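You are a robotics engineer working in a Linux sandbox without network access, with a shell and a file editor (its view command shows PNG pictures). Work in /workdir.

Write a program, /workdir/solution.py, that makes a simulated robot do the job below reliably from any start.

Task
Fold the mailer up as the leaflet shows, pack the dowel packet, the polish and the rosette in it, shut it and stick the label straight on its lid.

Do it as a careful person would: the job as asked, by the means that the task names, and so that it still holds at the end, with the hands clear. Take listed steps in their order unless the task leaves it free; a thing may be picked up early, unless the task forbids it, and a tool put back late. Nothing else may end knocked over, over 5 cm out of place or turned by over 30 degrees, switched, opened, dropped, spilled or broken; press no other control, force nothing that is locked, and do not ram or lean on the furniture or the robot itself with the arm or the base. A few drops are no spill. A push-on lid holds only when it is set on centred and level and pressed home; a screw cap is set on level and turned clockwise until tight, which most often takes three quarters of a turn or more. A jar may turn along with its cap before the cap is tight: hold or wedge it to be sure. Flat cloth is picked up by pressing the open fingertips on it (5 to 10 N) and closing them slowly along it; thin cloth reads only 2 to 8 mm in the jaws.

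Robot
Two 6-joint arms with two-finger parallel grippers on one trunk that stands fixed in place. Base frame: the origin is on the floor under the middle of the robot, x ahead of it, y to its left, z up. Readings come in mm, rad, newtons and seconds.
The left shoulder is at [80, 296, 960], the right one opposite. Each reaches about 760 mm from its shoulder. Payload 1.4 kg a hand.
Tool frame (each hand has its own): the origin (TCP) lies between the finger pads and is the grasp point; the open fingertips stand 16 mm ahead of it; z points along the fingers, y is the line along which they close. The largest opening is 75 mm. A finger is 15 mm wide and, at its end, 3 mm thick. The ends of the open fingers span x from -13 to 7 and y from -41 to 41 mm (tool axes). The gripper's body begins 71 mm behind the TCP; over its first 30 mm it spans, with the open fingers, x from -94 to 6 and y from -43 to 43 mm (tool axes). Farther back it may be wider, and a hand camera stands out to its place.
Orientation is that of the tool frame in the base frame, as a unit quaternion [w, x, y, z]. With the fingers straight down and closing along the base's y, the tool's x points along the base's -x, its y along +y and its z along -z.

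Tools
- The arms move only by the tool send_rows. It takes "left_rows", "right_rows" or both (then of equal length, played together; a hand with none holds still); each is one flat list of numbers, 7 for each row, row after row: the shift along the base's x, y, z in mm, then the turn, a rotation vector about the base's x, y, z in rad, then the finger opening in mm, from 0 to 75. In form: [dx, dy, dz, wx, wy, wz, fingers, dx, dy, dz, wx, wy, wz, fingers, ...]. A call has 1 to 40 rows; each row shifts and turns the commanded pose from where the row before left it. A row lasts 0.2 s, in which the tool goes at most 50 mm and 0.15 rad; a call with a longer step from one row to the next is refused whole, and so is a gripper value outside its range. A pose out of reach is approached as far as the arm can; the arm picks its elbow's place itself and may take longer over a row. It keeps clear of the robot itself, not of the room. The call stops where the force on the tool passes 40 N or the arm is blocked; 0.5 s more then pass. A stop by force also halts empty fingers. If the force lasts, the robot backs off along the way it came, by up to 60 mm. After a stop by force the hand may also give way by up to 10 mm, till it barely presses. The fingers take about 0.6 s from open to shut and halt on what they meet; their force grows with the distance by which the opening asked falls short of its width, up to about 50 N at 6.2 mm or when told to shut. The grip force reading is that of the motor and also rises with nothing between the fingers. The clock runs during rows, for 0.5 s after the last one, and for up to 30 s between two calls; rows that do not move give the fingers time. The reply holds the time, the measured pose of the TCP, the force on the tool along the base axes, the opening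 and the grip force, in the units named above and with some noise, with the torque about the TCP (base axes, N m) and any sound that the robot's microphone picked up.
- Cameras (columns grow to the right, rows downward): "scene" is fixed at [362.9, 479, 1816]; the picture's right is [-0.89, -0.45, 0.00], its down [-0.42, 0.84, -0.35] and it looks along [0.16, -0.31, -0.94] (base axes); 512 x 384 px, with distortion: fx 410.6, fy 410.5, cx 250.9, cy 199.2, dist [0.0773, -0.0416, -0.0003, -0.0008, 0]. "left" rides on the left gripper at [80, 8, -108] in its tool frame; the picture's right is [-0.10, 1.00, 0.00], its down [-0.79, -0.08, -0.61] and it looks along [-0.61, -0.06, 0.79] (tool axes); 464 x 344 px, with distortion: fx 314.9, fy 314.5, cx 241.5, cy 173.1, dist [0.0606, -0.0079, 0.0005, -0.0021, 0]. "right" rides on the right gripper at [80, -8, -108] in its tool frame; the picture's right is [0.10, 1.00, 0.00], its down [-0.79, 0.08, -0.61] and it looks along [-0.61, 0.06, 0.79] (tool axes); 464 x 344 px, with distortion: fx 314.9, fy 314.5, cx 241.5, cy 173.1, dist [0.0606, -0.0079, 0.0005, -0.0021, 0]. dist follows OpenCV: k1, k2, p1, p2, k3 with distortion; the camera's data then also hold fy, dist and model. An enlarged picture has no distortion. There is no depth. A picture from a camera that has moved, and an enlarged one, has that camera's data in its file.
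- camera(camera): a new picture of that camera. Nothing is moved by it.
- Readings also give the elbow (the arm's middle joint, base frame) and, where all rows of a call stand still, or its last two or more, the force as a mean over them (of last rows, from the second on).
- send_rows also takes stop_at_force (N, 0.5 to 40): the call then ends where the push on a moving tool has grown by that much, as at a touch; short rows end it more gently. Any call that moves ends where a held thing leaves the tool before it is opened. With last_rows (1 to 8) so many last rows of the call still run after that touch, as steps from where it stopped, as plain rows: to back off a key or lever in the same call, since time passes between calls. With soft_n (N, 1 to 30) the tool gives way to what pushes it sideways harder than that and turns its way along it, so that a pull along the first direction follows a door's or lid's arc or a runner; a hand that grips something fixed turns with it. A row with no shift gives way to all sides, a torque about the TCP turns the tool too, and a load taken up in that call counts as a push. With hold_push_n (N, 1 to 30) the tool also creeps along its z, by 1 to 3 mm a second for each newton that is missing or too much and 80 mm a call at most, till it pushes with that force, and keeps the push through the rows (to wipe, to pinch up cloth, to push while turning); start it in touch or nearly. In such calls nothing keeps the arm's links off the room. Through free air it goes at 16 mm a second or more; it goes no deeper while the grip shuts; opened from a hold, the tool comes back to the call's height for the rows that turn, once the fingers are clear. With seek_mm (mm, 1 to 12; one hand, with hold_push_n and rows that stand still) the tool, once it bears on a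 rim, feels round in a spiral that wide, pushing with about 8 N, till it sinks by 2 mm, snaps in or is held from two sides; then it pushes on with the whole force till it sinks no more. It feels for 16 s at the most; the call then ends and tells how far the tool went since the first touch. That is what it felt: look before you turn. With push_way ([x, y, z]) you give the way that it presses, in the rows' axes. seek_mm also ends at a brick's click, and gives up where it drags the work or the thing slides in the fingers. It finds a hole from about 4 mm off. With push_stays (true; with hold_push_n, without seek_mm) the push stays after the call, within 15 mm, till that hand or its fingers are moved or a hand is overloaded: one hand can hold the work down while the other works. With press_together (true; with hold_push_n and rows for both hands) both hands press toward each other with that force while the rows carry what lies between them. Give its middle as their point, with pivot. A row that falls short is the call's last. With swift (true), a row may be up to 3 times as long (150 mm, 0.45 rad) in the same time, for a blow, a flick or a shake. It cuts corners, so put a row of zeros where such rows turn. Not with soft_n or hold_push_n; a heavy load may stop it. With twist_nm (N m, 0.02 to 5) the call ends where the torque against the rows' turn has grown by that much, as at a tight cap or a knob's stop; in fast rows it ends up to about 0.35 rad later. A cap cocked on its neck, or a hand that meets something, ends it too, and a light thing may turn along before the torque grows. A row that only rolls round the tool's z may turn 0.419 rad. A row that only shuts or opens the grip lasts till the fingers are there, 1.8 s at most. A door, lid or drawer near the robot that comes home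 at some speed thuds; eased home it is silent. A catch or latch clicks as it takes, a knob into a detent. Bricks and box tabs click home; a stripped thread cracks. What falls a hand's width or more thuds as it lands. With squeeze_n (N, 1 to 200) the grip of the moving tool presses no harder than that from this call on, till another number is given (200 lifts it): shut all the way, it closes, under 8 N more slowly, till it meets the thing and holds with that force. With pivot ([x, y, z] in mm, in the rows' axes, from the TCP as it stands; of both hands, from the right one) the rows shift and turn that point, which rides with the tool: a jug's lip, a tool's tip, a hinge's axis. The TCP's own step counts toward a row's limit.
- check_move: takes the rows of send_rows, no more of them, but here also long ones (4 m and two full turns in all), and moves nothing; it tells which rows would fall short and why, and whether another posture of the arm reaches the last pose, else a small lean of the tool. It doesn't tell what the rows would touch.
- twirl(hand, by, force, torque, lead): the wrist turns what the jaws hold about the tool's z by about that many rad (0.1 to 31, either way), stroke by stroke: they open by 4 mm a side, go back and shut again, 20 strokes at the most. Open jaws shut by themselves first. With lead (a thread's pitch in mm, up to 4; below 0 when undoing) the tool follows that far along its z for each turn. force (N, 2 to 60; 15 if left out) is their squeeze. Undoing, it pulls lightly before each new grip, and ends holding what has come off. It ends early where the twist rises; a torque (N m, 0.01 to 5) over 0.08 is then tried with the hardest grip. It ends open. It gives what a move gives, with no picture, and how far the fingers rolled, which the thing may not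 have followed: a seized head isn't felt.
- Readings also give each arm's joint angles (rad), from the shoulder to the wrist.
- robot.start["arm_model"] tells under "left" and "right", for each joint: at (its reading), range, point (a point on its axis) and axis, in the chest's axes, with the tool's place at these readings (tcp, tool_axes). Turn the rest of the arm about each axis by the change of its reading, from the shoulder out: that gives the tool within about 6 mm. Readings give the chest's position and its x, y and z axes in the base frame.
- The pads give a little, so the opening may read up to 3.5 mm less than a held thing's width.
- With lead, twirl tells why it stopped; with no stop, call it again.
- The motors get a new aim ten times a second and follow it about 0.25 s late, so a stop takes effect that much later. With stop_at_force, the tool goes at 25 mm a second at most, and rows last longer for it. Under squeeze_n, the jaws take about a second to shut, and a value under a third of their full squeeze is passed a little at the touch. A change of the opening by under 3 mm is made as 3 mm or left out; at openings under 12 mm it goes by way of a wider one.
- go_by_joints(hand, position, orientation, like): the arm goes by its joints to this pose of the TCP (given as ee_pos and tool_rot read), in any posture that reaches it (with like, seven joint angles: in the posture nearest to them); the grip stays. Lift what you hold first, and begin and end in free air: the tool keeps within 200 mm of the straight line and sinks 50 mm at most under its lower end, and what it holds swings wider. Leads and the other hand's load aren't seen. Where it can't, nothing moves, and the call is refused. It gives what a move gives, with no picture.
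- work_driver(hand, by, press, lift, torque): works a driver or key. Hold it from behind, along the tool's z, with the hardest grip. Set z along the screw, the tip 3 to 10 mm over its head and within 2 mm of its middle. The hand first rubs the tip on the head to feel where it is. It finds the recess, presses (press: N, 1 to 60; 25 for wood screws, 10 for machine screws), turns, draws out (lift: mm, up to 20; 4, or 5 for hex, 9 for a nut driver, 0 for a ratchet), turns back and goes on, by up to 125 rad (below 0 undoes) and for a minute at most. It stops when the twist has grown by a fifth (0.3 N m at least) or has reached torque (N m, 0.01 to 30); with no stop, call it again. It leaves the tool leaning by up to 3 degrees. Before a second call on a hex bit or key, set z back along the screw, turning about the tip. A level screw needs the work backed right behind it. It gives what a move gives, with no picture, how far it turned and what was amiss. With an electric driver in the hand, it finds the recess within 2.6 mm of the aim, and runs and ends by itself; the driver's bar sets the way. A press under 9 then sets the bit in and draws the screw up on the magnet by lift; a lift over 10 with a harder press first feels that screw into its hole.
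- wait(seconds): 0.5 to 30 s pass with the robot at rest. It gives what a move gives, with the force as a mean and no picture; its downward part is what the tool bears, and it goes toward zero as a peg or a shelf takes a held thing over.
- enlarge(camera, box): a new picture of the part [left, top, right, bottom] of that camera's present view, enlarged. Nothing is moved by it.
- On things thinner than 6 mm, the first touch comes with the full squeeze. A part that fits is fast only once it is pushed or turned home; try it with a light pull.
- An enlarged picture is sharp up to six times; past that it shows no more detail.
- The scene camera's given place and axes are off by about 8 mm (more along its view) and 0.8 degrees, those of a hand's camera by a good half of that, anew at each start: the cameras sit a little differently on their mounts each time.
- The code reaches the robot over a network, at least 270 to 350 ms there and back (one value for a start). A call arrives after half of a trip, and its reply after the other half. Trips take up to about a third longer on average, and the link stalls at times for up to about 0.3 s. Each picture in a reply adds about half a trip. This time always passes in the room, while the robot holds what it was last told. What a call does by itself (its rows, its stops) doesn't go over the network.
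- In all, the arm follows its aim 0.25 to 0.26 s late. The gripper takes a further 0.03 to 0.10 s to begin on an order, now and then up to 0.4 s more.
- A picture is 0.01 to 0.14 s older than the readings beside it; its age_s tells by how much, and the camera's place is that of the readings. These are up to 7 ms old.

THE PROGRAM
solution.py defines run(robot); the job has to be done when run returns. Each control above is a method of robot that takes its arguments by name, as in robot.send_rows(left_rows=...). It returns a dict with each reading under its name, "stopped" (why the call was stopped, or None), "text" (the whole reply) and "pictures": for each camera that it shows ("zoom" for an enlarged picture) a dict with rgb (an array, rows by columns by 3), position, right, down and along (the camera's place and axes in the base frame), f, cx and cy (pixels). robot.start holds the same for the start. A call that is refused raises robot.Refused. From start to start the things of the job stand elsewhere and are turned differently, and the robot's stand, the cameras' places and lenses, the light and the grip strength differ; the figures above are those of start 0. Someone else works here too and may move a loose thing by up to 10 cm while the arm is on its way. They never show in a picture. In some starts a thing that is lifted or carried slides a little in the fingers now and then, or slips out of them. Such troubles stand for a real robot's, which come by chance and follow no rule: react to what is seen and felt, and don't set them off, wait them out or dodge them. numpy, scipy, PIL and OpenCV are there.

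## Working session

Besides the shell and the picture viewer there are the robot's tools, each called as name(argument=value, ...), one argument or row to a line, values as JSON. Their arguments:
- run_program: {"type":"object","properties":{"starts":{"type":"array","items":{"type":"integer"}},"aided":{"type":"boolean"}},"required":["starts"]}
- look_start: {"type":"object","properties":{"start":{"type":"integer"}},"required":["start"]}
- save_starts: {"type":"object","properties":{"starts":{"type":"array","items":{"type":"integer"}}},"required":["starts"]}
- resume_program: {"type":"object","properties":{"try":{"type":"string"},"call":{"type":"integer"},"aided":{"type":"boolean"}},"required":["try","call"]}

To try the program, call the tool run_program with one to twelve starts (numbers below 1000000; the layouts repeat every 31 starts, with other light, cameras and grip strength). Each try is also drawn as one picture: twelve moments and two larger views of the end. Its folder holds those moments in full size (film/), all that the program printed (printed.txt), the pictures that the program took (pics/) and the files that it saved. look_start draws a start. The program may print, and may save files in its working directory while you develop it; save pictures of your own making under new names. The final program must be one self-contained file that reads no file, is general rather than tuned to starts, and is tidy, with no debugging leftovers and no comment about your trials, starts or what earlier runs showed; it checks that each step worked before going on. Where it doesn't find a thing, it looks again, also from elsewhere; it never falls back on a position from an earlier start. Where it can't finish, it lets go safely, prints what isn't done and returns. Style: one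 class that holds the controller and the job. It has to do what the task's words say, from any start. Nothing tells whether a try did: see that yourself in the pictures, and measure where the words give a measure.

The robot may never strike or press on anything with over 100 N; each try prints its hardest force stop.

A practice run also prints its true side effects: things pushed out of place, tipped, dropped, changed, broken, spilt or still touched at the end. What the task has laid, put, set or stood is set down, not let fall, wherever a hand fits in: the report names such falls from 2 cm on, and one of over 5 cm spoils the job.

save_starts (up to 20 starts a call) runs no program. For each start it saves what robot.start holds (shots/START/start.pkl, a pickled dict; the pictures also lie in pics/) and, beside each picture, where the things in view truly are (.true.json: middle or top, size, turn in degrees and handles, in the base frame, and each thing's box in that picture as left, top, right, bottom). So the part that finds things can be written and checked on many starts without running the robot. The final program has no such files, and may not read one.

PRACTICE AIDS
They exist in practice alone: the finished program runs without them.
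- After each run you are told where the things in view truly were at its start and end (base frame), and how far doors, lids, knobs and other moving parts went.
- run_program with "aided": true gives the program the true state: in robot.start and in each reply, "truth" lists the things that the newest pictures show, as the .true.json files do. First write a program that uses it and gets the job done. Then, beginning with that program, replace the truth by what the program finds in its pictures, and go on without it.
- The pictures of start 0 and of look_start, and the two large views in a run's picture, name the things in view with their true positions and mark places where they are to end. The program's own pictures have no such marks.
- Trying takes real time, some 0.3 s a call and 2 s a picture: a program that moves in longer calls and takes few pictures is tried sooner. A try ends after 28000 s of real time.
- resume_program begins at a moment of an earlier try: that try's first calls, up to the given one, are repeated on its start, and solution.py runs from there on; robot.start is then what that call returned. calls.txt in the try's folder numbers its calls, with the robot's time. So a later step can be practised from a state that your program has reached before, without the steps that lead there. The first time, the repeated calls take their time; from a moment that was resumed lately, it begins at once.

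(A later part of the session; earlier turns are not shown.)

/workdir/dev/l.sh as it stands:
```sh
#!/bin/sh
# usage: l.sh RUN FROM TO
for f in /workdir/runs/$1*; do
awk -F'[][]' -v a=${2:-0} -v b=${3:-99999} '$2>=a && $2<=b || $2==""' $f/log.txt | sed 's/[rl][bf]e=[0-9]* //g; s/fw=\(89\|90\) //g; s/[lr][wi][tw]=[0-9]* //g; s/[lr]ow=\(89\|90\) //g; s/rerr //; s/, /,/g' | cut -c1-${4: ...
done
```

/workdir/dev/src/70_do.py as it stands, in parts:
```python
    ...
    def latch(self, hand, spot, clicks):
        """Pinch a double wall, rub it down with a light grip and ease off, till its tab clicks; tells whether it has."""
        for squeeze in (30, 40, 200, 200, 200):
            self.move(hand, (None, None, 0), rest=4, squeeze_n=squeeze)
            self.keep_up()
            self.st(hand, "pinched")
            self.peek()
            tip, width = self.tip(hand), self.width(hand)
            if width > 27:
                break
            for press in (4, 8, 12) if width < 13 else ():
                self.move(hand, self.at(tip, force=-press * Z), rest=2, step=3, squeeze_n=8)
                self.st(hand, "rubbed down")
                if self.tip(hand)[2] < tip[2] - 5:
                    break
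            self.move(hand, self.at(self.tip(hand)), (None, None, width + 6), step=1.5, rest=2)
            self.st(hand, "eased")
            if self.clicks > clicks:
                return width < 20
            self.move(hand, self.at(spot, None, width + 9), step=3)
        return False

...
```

```bash
cd /workdir/dev; f(){ ./l.sh $1 $2 $3 210 | grep "pinched\|rubbed\|eased\|click\|seen\|STOP\|FAIL" | sed 's/plan \[[^]]*\] extra \[[^]]*\]//; s/; the commanded pose.*//; s/(base frame.*//; s/ F \[.*\] g/ g/; s/ err \[[^]]*\] [0-9.]*//; s/tipM//;s/rubbed down/rub/; s/((.*//' | cut -c1-100 | paste -sd' ' | fold -w 230; echo; }; f 102_start71 891 1020; f 102_start71 589 718; f 102_start51 621 744; f 102_start69 571 685;  f 102_start36 693 748; f 102_start66 637 694; f 102_start74 558 618
```

```text
[913] pinched r  [87.8,-4.2,21.8] g 8.5 [915] rub r  [87.8,-6.9,16.3] g 8.5 [916] eased r  [85.4,-4.7,18.4] g 14.5 [918] pinched r  [87.5,-5.2,20.4] g 8.5 [920] rub r  [88.8,-5.9,19.9] g 8.5 [921] rub r  [91.2,-5.6,18.7] g 8.5 [92
2] rub r  [92.3,-7.3,16.0] g 8.5 [923] eased r  [87.0,-5.1,19.9] g 14.8 [925] pinched r  [88.4,-3.9,22.9] g 8.5 [927] rub r  [87.6,-5.7,21.2] g 9.0 [928] rub r  [88.7,-7.0,18.2] g 9.0 [929] rub r  [88.2,-9.9,15.7] g 9.2 [930] ease
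d r  [86.3,-4.9,19.6] g 14.5 [932] pinched r  [88.2,-4.3,22.9] g 8.5 [934] rub r  [90.7,-4.3,20.2] g 9.0 [935] rub r  [91.7,-4.6,18.3] g 9.0 [936] rub r  [92.7,-6.3,15.8] g 9.2 [937] eased r  [90.2,-4.3,19.4] g 14.8 [939] pinched 
r  [88.7,-5.6,25.4] g 8.5 [941] rub r  [88.8,-6.2,24.1] g 9.2 [942] rub r  [88.5,-8.8,21.3] g 9.2 [943] rub r  [89.6,-10.0,17.8] g 9.2 [944] eased r  [89.6,-7.1,19.7] g 15.2 [952] seen [418.4,212.4,-80.3] bw=90 l=13 row=92 | true 
fw=88 l=12  [978] pinched r  [91.3,-4.2,23.9] g 8.8 [980] rub r  [92.5,-6.4,21.9] g 8.8 [981] rub r  [94.2,-6.9,20.1] g 8.8 [982] rub r  [94.9,-7.6,18.8] g 8.8 [983] eased r  [89.8,-4.9,21.7] g 16.0 [985] pinched r  [91.5,-3.1,24.
8] g 8.8 [987] rub r  [92.5,-4.2,23.7] g 8.5 [988] rub r  [94.1,-5.0,21.2] g 8.5 [989] rub r  [94.5,-7.0,19.7] g 8.5 [990] eased r  [90.3,-3.5,24.6] g 14.8 [992] pinched r  [91.8,-3.5,25.3] g 8.5 [994] rub r  [92.5,-4.3,24.3] g 9.
0 [995] rub r  [95.0,-3.7,22.8] g 9.0 [996] rub r  [96.0,-5.6,17.9] g 9.2 [997] eased r  [94.4,-1.7,20.2] g 13.8 [999] pinched r  [92.7,-4.3,22.3] g 8.5 [1001] rub r  [93.2,-5.8,20.5] g 9.2 [1002] rub r  [91.7,-8.1,18.8] g 9.2 [10
03] rub r  [93.1,-9.3,14.9] g 9.2 [1004] eased r  [93.0,-6.7,15.9] g 16.2 [1006] pinched r  [92.5,-4.6,21.5] g 8.8 [1008] rub r  [93.2,-6.9,19.6] g 9.2 [1009] rub r  [95.3,-6.8,17.9] g 9.2 [1010] rub r  [96.4,-8.3,13.3] g 9.5 [101
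1] eased r  [92.4,-5.7,15.6] g 16.0 [1019] seen [425.0,207.8,-80.9] bw=90 l=13 row=93 | true fw=88 

[594] STOPPED stopped in row 9 (right hand): the arm was blocked (hand on something outside) [616] STOPPED stopped in row 3 (left hand): the held thing left the tool [620] pinched l  [-91.9,-14.3,22.9] g 8.8 [622] rub l  [-92.9,-1
8.5,17.9] g 9.5 [623] eased l  [-91.1,-18.4,16.6] g 14.8 [625] pinched l  [-93.2,-15.7,24.3] g 8.5 [627] rub l  [-92.9,-16.4,24.0] g 8.5 [628] rub l  [-93.6,-17.2,23.6] g 8.5 [629] rub l  [-93.3,-18.0,23.1] g 8.5 [630] eased l  [-
91.5,-15.6,24.2] g 14.2 [632] pinched l  [-92.6,-14.7,24.3] g 8.5 [634] rub l  [-92.3,-15.6,23.5] g 9.0 [635] rub l  [-93.6,-16.5,23.3] g 9.0 [636] rub l  [-93.6,-17.7,22.7] g 9.0 [637] eased l  [-90.9,-14.9,24.7] g 14.8 [639] pin
ched l  [-92.7,-14.6,25.4] g 8.5 [641] rub l  [-92.4,-14.8,24.8] g 9.0 [642] rub l  [-94.5,-16.2,24.1] g 9.0 [643] rub l  [-94.7,-17.2,23.1] g 9.0 [644] eased l  [-92.1,-14.7,24.7] g 15.0 [646] pinched l  [-92.0,-14.1,25.0] g 8.5 
[648] rub l  [-91.6,-14.6,24.4] g 9.0 [649] rub l  [-91.2,-16.1,23.5] g 9.0 [650] rub l  [-91.6,-17.3,22.3] g 9.0 [651] eased l  [-91.5,-14.3,23.9] g 14.8 [662] seen [421.2,203.6,-80.4] fw=80 bw=80 l=16 low=85 row=19 | true low=85
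 t=0  [686] STOPPED stopped in row 14 (left hand): the held thing left the tool [687] STOPPED stopped in row 9 (right hand): the arm was blocked [688] pinched l  [-84.2,-3.2,28.8] g 9.0 [690] rub l  [-84.5,-4.1,27.9] g 9.0 [691] r
ub l  [-84.4,-4.9,27.6] g 9.0 [692] rub l  [-84.5,-6.0,27.1] g 9.0 [693] eased l  [-82.3,-5.8,28.7] g 12.5 [695] pinched l  [-94.1,0.3,23.4] g 8.5 [697] rub l  [-94.6,-1.1,22.9] g 8.8 [698] rub l  [-94.4,-2.1,22.1] g 8.8 [699] rub
 l  [-94.0,-4.4,21.1] g 8.8 [700] eased l  [-92.6,-2.7,22.6] g 12.8 [702] pinched l  [-91.4,2.2,23.0] g 8.8 [704] rub l  [-90.6,1.4,22.8] g 9.2 [705] rub l  [-89.6,0.3,21.9] g 9.5 [706] rub l  [-90.0,-2.4,17.0] g 9.5 [707] TEXT he
ard: click [707] eased l  [-93.3,2.0,15.9] g 14.8 [718] seen [421.2,203.0,-78.9] bw=89 l=11 row=18 | true fw=88 l=12 t=0 

[647] pinched l  [-91.1,-15.9,18.7] g 8.4 [649] rub l  [-91.3,-16.5,17.6] g 8.4 [650] rub l  [-90.6,-17.7,15.4] g 8.4 [651] rub l  [-89.8,-18.9,14.3] g 8.4 [652] eased l  [-89.0,-16.2,15.5] g 14.7 [654] pinched l  [-91.0,-19.0,19.
9] g 8.8 [656] rub l  [-91.4,-20.0,19.2] g 8.8 [657] rub l  [-91.3,-21.4,17.0] g 8.8 [658] rub l  [-91.1,-23.8,15.1] g 8.8 [659] eased l  [-89.0,-21.6,17.6] g 14.7 [661] pinched l  [-90.7,-19.5,18.8] g 8.4 [663] rub l  [-90.9,-20.
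2,16.5] g 9.1 [664] rub l  [-92.9,-21.8,15.4] g 9.1 [665] rub l  [-91.9,-23.1,13.6] g 9.1 [666] eased l  [-91.1,-21.5,14.0] g 14.3 [668] pinched l  [-91.2,-15.7,23.5] g 8.4 [670] rub l  [-91.2,-16.2,22.6] g 9.1 [671] rub l  [-90.3
,-17.2,20.6] g 9.1 [672] rub l  [-90.6,-18.8,17.6] g 9.1 [673] eased l  [-90.0,-18.1,17.6] g 15.0 [675] pinched l  [-91.1,-15.5,22.6] g 8.4 [677] rub l  [-91.1,-16.6,20.1] g 9.1 [678] rub l  [-92.6,-17.8,19.3] g 9.1 [679] rub l  [
-92.1,-19.8,16.2] g 9.1 [680] eased l  [-89.6,-18.9,15.5] g 13.3 [691] seen [490.0,97.0,238.7] fw=81 bw=81 l=21 low=55 row=21 | true   [713] STOPPED stopped in row 16 (left hand): the held thing left the tool [715] pinched l  [-87
.1,-16.0,18.6] g 8.8 [717] rub l  [-87.9,-18.5,16.3] g 8.8 [718] rub l  [-90.5,-21.3,14.2] g 8.8 [719] rub l  [-90.4,-22.4,13.3] g 8.8 [720] eased l  [-89.0,-21.6,15.0] g 14.7 [722] pinched l  [-88.2,-14.8,23.4] g 8.8 [724] rub l 
 [-88.5,-15.6,22.3] g 8.8 [725] rub l  [-89.2,-17.5,20.0] g 8.8 [726] rub l  [-88.6,-18.7,19.0] g 8.8 [727] eased l  [-89.0,-17.7,21.1] g 15.7 [729] pinched l  [-88.6,-14.1,23.2] g 8.4 [731] rub l  [-88.6,-14.8,22.6] g 9.1 [732] r
ub l  [-88.6,-15.8,20.3] g 9.1 [733] TEXT heard: click [733] rub l  [-88.4,-17.4,17.5] g 9.4 [734] eased l  [-87.2,-18.2,16.5] g 14.3 [744] seen [487.0,96.4,239.9] fw=88 bw=87 l=21 row=22 | true  

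[575] STOPPED stopped in row 9 (right hand): the arm was blocked (hand on something outside) [579] STOPPED stopped in row 8 (right hand): the arm was blocked (hand on something outside) [599] STOPPED stopped in row 14 (left hand):
 the held thing left the tool [601] pinched l  [-91.4,-6.5,18.9] g 8.7 [603] rub l  [-93.4,-7.4,18.6] g 8.7 [604] rub l  [-94.6,-9.0,17.5] g 8.7 [605] rub l  [-94.5,-9.7,16.9] g 8.7 [606] eased l  [-92.8,-7.7,18.6] g 15.6 [608] pi
nched l  [-93.6,-5.7,24.8] g 8.7 [610] rub l  [-94.1,-6.5,24.2] g 8.7 [611] rub l  [-94.4,-8.7,22.3] g 8.5 [612] rub l  [-94.3,-9.2,21.8] g 8.5 [613] eased l  [-93.4,-6.6,23.6] g 15.6 [615] pinched l  [-93.5,-7.0,24.4] g 8.3 [617]
 rub l  [-94.5,-7.3,23.7] g 9.0 [618] rub l  [-93.9,-8.5,22.1] g 9.0 [619] rub l  [-94.4,-9.7,21.5] g 9.2 [620] eased l  [-96.0,-9.0,22.6] g 15.1 [622] pinched l  [-93.9,-6.2,24.6] g 8.3 [624] rub l  [-94.5,-6.9,23.0] g 9.2 [625] 
rub l  [-96.1,-8.0,22.4] g 9.2 [626] rub l  [-95.7,-9.6,21.0] g 9.2 [627] eased l  [-95.2,-12.0,19.8] g 15.1 [629] pinched l  [-94.3,-4.4,25.4] g 8.7 [631] rub l  [-94.9,-5.6,25.0] g 9.2 [632] rub l  [-94.6,-7.2,24.2] g 9.2 [633] 
rub l  [-94.5,-8.0,22.3] g 9.4 [634] eased l  [-95.1,-5.2,23.3] g 15.0 [645] seen [426.0,185.3,-105.8] fw=81 bw=88 row=33 | true fw=81  [652] TEXT heard: click [669] pinched r  [83.8,-5.8,24.8] g 11.7 [671] rub r  [85.3,-9.7,23.3]
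 g 11.7 [672] rub r  [87.7,-8.8,22.6] g 11.6 [673] TEXT heard: click [673] rub r  [88.8,-8.7,19.4] g 11.6 [674] eased r  [86.8,-8.3,19.2] g 17.9 [685] seen [436.7,192.8,-97.0] bw=90 l=9 | true 

[716] STOPPED stopped in row 16 (left hand): the held thing left the tool [717] STOPPED stopped in row 3 (left hand): the held thing left the tool [718] pinched l  [-88.4,-26.5,19.7] g 8.7 [720] rub l  [-88.9,-27.8,18.7] g 8.7 [72
1] rub l  [-88.6,-28.4,18.0] g 8.7 [722] rub l  [-89.4,-29.5,17.3] g 8.7 [723] eased l  [-89.8,-30.5,17.9] g 15.5 [725] pinched l  [-88.9,-26.1,24.4] g 8.7 [727] rub l  [-89.1,-27.7,23.4] g 8.7 [728] rub l  [-88.1,-28.6,22.5] g 8.
7 [729] rub l  [-88.0,-29.7,21.9] g 8.7 [730] eased l  [-87.7,-27.9,23.1] g 14.6 [732] pinched l  [-87.9,-25.7,25.0] g 8.4 [734] rub l  [-88.2,-25.9,24.4] g 9.0 [735] rub l  [-87.8,-27.4,22.2] g 9.0 [736] TEXT heard: click [736] r
ub l  [-88.1,-29.2,15.7] g 9.3 [737] eased l  [-88.1,-29.0,14.9] g 13.6 [748] seen [468.5,127.9,-97.3] fw=88 bw=89 l=14 row=18 | true  

[662] pinched l  [-90.2,3.0,19.7] g 8.8 [664] rub l  [-90.8,2.8,18.8] g 8.8 [665] rub l  [-92.2,1.4,17.2] g 8.8 [666] rub l  [-92.1,-0.2,16.5] g 8.8 [667] eased l  [-92.3,-0.6,14.5] g 15.7 [669] pinched l  [-90.9,8.0,22.8] g 8.8 [
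671] rub l  [-90.9,7.5,22.1] g 8.8 [672] rub l  [-91.9,5.9,20.8] g 8.8 [673] rub l  [-91.8,4.4,19.9] g 8.8 [674] eased l  [-90.9,3.7,18.8] g 15.7 [676] TEXT heard: click [676] pinched l  [-90.7,6.0,20.9] g 8.8 [678] rub l  [-90.6,
6.3,20.5] g 9.4 [679] rub l  [-88.9,4.8,19.2] g 9.4 [680] rub l  [-88.9,3.2,18.1] g 9.4 [681] eased l  [-90.0,1.7,15.1] g 14.3 [694] seen [398.6,232.1,-82.3] bw=84 l=20 row=18 | true fw=88 row=16 bw=87 rw=0 l=13 t=0 

[584] pinched l  [-88.0,-6.6,25.6] g 8.8 [586] rub l  [-88.8,-10.3,20.3] g 8.8 [587] eased l  [-88.1,-11.4,19.5] g 15.8 [589] pinched l  [-88.7,-5.7,24.9] g 8.8 [591] rub l  [-88.5,-6.5,23.0] g 8.8 [592] rub l  [-88.4,-7.6,22.4] g
 8.8 [593] rub l  [-88.0,-9.0,21.0] g 8.8 [594] eased l  [-87.8,-11.0,20.1] g 15.6 [596] pinched l  [-88.8,-5.5,24.7] g 8.6 [598] rub l  [-88.7,-5.9,24.2] g 9.2 [599] rub l  [-88.9,-7.6,22.3] g 9.2 [600] rub l  [-88.5,-9.3,21.0] g
 9.2 [601] eased l  [-88.3,-8.8,21.4] g 15.4 [603] TEXT heard: click [603] pinched l  [-89.1,-4.6,25.8] g 8.8 [605] rub l  [-89.0,-5.3,25.2] g 9.5 [606] rub l  [-89.1,-6.6,23.2] g 9.5 [607] rub l  [-89.8,-8.9,21.6] g 9.5 [608] eas
ed l  [-89.3,-7.6,21.3] g 15.4 [618] seen [387.9,166.6,-103.9] fw=88 bw=86 l=20 row=18 | true fw=88 t=1 lw=-1 
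```

```bash
cd /workdir/dev; wc -l src/*.py; cat src/80_job.py
```

```text
   476 src/10_head.py
   391 src/20_arm.py
   254 src/30_vision.py
   154 src/40_find.py
   170 src/45_inspect.py
   280 src/50_plan.py
   382 src/60_fold.py
   377 src/70_do.py
   313 src/80_job.py
  2797 total

    # ---------------------------------------------------------------- the job

    def look_round(self):
        """Find the things that are still to be packed, and all else that is in the way."""
        self.park(*SIDES)
        pic = self.look()
        if self.label is None:
            self.note_label(self.find_label(pic))
        self.things.update({name: thing for name, thing in self.find_things(pic).items() if name not in self.packed})
        self.find_clutter(pic)

    def get_ready(self):
        """Find all things, and calibrate both arms and all cameras on the flat blank."""
        self.park(*SIDES)
        self.sightings, self.fix = [], {hand: ARM_USUAL.copy() for hand in SIDES}
        self.place = self.find_blank(self.look())
        if self.place is None:
            raise Failure("the blank cannot be found")
        M, origin = box_frame(self.place)
        pic = self.zoom(origin + M @ BALANCE, 640)
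        self.place = self.fit_edges([pic], (20, 14, 9, 6, 3, 2), (15, 5))["place"]
        self.note("sight", self.sight(pic), self.place)
        self.find_table(self.look())
        self.look_round()
        for hand in SIDES:
            self.survey(hand)
            self.park(hand)
            self.check_unmoved()
        self.label = None
        self.find_table(self.look())
        self.look_round()
        self.check()

    def next_folds(self, angles, best):
        """The folds that may come next: their names, their works, their actions, and what should or may come of them."""
        def end_height(name):
            face, reach, *_ = ROWS[name]
            return placed(angles, face, (PANELS[name]["hinge"] + reach * PANELS[name]["out"]) * [1, 1, 0])[2]

        def swing(name, top):
            return fold(f"raise the {name}", partial(self.swing_work, angles, name, top), self.swing, {name: sprung(top)})

        def side_fold(side):
            outer, bend = f"{side} outer wall", bend_of(angles, side)
            if bend >= 55:
                return fold(f"roll the {outer}", partial(self.roll_work, angles, side), self.roll,
                            side_wall(side, 89, 179), side_wall(side, 48, 115))
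            if end_height(outer) < 7 and angles[outer] < 45:
                return fold(f"lift the {outer}", partial(self.lift_work, angles, outer), self.scoop, {outer: 12})
            return fold(f"crease the {outer}", partial(self.crease_work, angles, side), self.crease,
                        side_wall(side, 18, 73), side_wall(side, 48, 20))

        if end_height("back wall") < 12:
            return [fold("lift the lid", partial(self.lift_work, angles, "back wall"), self.scoop, {"back wall": 0, "lid": 7})]
        if best["front wall"] < 7 and angles["back wall"] < 30:
            return [fold("tip up the blank", partial(self.tip_work, angles), self.swing, {"front wall": 30}, {"back wall": 20})]
        if best["back wall"] < 25:
            return [fold("pull up the back wall", partial(self.tug_work, angles), self.tug, {"back wall": 35})]
        if best["back wall"] < 77:
            return [swing("back wall", 158)]
        if best["front wall"] < 78:
            return [swing("front wall", 166)]
        sides = [side for side in SIDES if not locked(angles, side)]
        ears = [fold(f"turn in the {ear}", partial(self.ear_work, angles, ear), self.swing, {ear: 92, PANELS[ear]["parent"]: 68})
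                for ear in (f"{side} {end} ear" for side in sides for end in ("back", "front")) if angles[ear] < 72]
        walls = [fold(name, partial(self.upright_work, angles, wall), self.swing, {wall: 82})
                 for wall, least in (("back wall", 73), ("front wall", 76)) for name in [f"set the {wall} upright"]
                 if angles[wall] < least - 2 * self.tries[name] and len(sides) == 2]
        straight = [side for side in sides if bend_of(angles, side) < 55]
        failed = sum(self.tries[f"crease the {side} outer wall"] for side in straight)
        if straight and angles["back wall"] > self.upright(angles) + max(2.5 - 3 * failed, 0) + 2 * self.tries["lean the lid back"]:
            walls.append(fold("lean the lid back", partial(self.lean_work, angles), self.swing,
                              {"back wall": self.upright(angles) - 2}))
        return ears or walls or [side_fold(side) for side in straight or sides]

    def next_flaps(self, angles, best):
        """The folds that may come next on the lid. Only the spring of its tuck holds it shut, so that is bent sparingly."""
        lowered, home = angles["lid"] + angles["back wall"] - 90, {"lid": 90, "tuck": 90, "back wall": 90}
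        if lowered > 86 - self.tries["press the lid home"]:
            return []
        if lowered > 60:
            return [fold("press the lid home", partial(self.home_work, angles), self.swing, home)]
        if angles["tuck"] < 56 - 2 * self.tries["fold the tuck"] and min(angles[wing] for wing in LID_FLAPS[1:]) < 30:
            top = 122 + 4 * self.tries["fold the tuck"]
            return [fold("fold the tuck", partial(self.tuck_work, angles, top), self.sweep, {"tuck": 64})]
        wings = [fold(f"fold the {wing}", partial(self.wing_work, angles, wing), self.sweep, {wing: 92})
                 for wing in LID_FLAPS[1:] if angles[wing] < 84 - 2 * self.tries[f"fold the {wing}"]]
        return wings or [fold("put the tuck in", partial(self.enter_work, angles), self.enter, home, {"lid": 33, "tuck": 62})]

    def relocate(self, works):
        """Slide the mailer to where the first of these pieces of work can be done, and as many more as can be."""
        self.tries["slide"] += 1
        self.look_round()
        places, costs, first_leg = self.routes()
        target = self.best_place(works, places, costs)
        if target is None:
            raise Failure("there is no place at which the hands reach the mailer")
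        merit = self.merit(works, target, -np.inf)
        for legs in range(1, 7):
            leg = first_leg(distance(places, target).argmin())
            self.note("target", target, merit, leg and (leg[0], len(leg[2]), leg[2][-1].round().tolist(), leg[1]["tip"].round().tolist()))
            if leg is None:
                return
            self.slide(*leg)
            self.check()
            if distance(self.place, target) < 30 or self.merit(works, self.place, merit - 7 * legs) > merit - 7 * legs:
                return
            places, costs, first_leg = self.routes()

    def outlook(self, next_folds, count=6):
        """The works of the folds ahead, if each comes out as it should."""
        angles, best, works = self.angles, self.best, []
        while len(works) < count and (folds := next_folds(angles, best)):
            works.append(folds[0][1]())
            angles = {**angles, **folds[0][3][0]}
            best = {name: max(best[name], angle) for name, angle in angles.items()}
        return works

    def fold_once(self, next_folds):
        """Make one of the next folds, or slide the mailer to where that can be done; tells whether any was left."""
        self.best = {name: max(self.best[name], angle) for name, angle in self.angles.items()}
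        folds = next_folds(self.angles, self.best)
        for name, lay_out, action, outcomes in folds:
            work = lay_out()
            work["cost"] += min(self.tries[name], 2) * self.rng.uniform(-2, 2, len(work["cost"]))
            plan = self.choose(work, self.place)
            self.note("fold", name, plan and plan["score"])
            if plan and plan["score"] > -6 - 8 * self.tries["slide"]:
                self.begin(name)
                self.carry_out(plan, action)
                self.mark("done")
                self.check(*outcomes)
                self.mark(name)
                return True
        if folds:
            self.relocate(self.outlook(next_folds))
            self.mark("relocated")
        return bool(folds)

    def fold_tray(self):
        """A blank that rocks on its back wall's crease only looks as if its front wall had been raised."""
        self.angles["front wall"] *= self.tries["tip up the blank"] > 0
        return self.fold_once(self.next_folds)

    def shut_once(self):
        """With its tuck folded the mailer is hard to slide, so it first goes to where the whole lid can be worked on."""
        if not self.tries["fold the tuck"] and not self.tries["slide"]:
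            works = self.outlook(self.next_flaps)
            if grips := self.label and self.label_grips():
                shut = {**self.angles, **dict.fromkeys(("back wall", "lid", *LID_FLAPS), 90)}
                works.append(dict(self.label_work(shut, grips), weight=0.12))
            if not all((plan := self.choose(work, self.place)) and plan["score"] > 4 for work in works):
                self.relocate(works)
                self.mark("relocated")
        return self.fold_once(self.next_flaps)

    def begin(self, name):
        """Count a try at something, and give up what never comes out right."""
        self.tries[name] += 1
        self.tries["slide"] = 0
        if self.tries[name] > 9:
            raise Failure(f"it does not work to {name}")

    def search(self, hand, find, near):
        """What a function finds in a hand's pictures: first where it is thought to be, then all over the table."""
        spots = [vec(self.edge + x, y, TABLE) for x, y in ((120, -330), (320, -330), (320, -110), (120, -110), (220, 110))]
        for spot in spots if near is None else [near, near, *spots]:
            q, _, Rs = self.views(hand, spot, 15, (220, 320))
            if len(q):
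                self.travel(hand, q[np.argmin(4 * Rs[:, 2, 2] + np.abs(q - self.aim[hand]).max(1))], 75)
                if found := find(self.look(hand)):
                    return found
        return None

    def locate(self, name):
        """Find a thing on the table from above, and then more exactly with the right hand's camera; tells whether it is there."""
        self.look_round()
        self.note("from above", name, name in self.things and (self.things[name]["middle"].round(1), self.things[name]["yaw"], self.things[name]["match"]))
        found = self.search("right", lambda pic: self.find_things(pic).get(name), self.things.get(name, {}).get("middle"))
        self.note("from near", name, found and (found["middle"].round(1), found["yaw"], found["match"]), self.truth.get(name))
        if found:
            self.things[name] = found
            self.map_room()
        return bool(found)

    def pack(self, name):
        """One try at packing a thing; tells whether it is still to be packed."""
        if name in self.packed:
            return False
        if not self.locate(name):
            raise Failure(f"the {name} cannot be found")
        work = self.pack_work(self.angles, name)
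        plan = self.choose(work, self.place)
        self.note("pack", name, plan and (plan["score"], plan["settings"]))
        if plan is None:
            self.relocate([work] + [self.pack_work(self.angles, other) for other in self.things if other != name])
            self.mark("relocated")
            return True
        self.begin(f"pack the {name}")
        grip = plan["settings"][5]
        if self.fetch(name, grip):
            thing = self.things.pop(name)
            self.map_room()
            try:
                self.set_down(name, plan)
            finally:
                if name not in self.packed and self.holding(name):
                    self.put_back(thing, grip)
            self.check()
            self.mark("packed")
        return name not in self.packed

    def take_label(self):
        """One try at taking the label off its feeder, once the lid is within reach; tells whether it is still there."""
        self.look_round()
        if self.label:
            self.note_label(self.find_label(self.zoom(self.label[0], 330)))
        else:
            self.note_label(self.search("right", self.find_label, None))
        if not self.label:
            raise Failure("the label cannot be found")
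        work = self.label_work(self.angles, self.label_grips())
        plan = self.choose(work, self.place)
        if plan is None:
            self.relocate([work, self.dab_work(self.angles, LABEL_SPOT)])
            return True
        hand, grip = plan["hand"], plan["settings"][2]
        self.note("label", hand, plan["settings"], plan["score"], self.label, self.truth.get("label"))
        self.begin("take the label")
        self.note_label(self.search(hand, self.find_label, self.label[0]))
        self.note("near", self.label)
        if self.peel(hand, grip):
            self.carried = {hand: grip}
        return not self.carried

    def lay_label(self):
        """One try at laying the label on the lid; tells whether it is still held."""
        if not self.carried:
            return False
        (hand, grip), = self.carried.items()
        work = self.label_work(self.angles, [(0, hand, grip)])
        plan = self.choose(work, self.place)
        if plan is None:
            self.relocate([work])
        else:
            self.lay(plan)
        return bool(self.carried)

    def label_on_lid(self):
        """The label's middle in the box's frame, and how far it is from straight."""
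        self.check()
        M, origin = box_frame(self.place)
        found = self.find_label(self.zoom(origin + M @ LABEL_SPOT, 330), LABEL_SPOT[2])
        found = found or self.search("right", partial(self.find_label, height=LABEL_SPOT[2]), origin + M @ LABEL_SPOT)
        self.note("on lid", found and ((found[0] - origin) @ M, wrap(found[1] - self.place[2], 90)), self.truth.get("label"))
        if not found or (np.abs((found[0] - origin) @ M)[:2] > (70, 25)).any():
            raise Failure("the label is not on the lid")
        return (found[0] - origin) @ M, wrap(found[1] - self.place[2], 90)

    def press_label(self):
        """One try at pressing the label on; tells whether that is still to be done."""
        work = self.dab_work(self.angles, self.label_on_lid()[0])
        plan = self.choose(work, self.place)
        if plan is None:
            self.relocate([work])
            return True
        self.carry_out(plan, self.dab)
        if abs(skew := self.label_on_lid()[1]) > 5:
            print(f"Not done: the label sits {abs(skew):.0f} degrees askew.")
        return False

    def persist(self, step):
        """Repeat a step while something is left of it; after a failure, take stock and try again."""
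        failure, failures = None, 0
        while failures < 6:
            try:
                if failure and step != self.get_ready:
                    self.check()
                if self.tries["slide"] > 6:
                    raise Failure("the mailer cannot be slid to where the hands reach it")
                if not step():
                    return
                failure = None
            except Failure as error:
                failure, failures = error, failures + 1
                self.note("FAILURE", error, self.where(error))
        raise failure

    def steps(self):
        return {"find the blank": self.get_ready, "fold up the tray": self.fold_tray,
                **{f"pack the {name}": partial(self.pack, name) for name in THINGS},
                "shut the mailer": self.shut_once, "take the label": self.take_label,
                "lay it on the lid": self.lay_label, "press it on": self.press_label}

    def run(self):
        steps = self.steps()
        try:
            for name in list(steps):
                self.persist(steps[name])
                del steps[name]
                self.mark("STEP " + name)
        except Failure as failure:
            print(f"Not done: {', '.join(steps)}, because {failure}.")
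        for hand in self.away[::-1]:
            try:
                self.park(hand)
            except Failure as failure:
                print(f"Not done: clear the {hand} hand away, because {failure}.")


def run(robot):
    MailerJob(robot).run()
```

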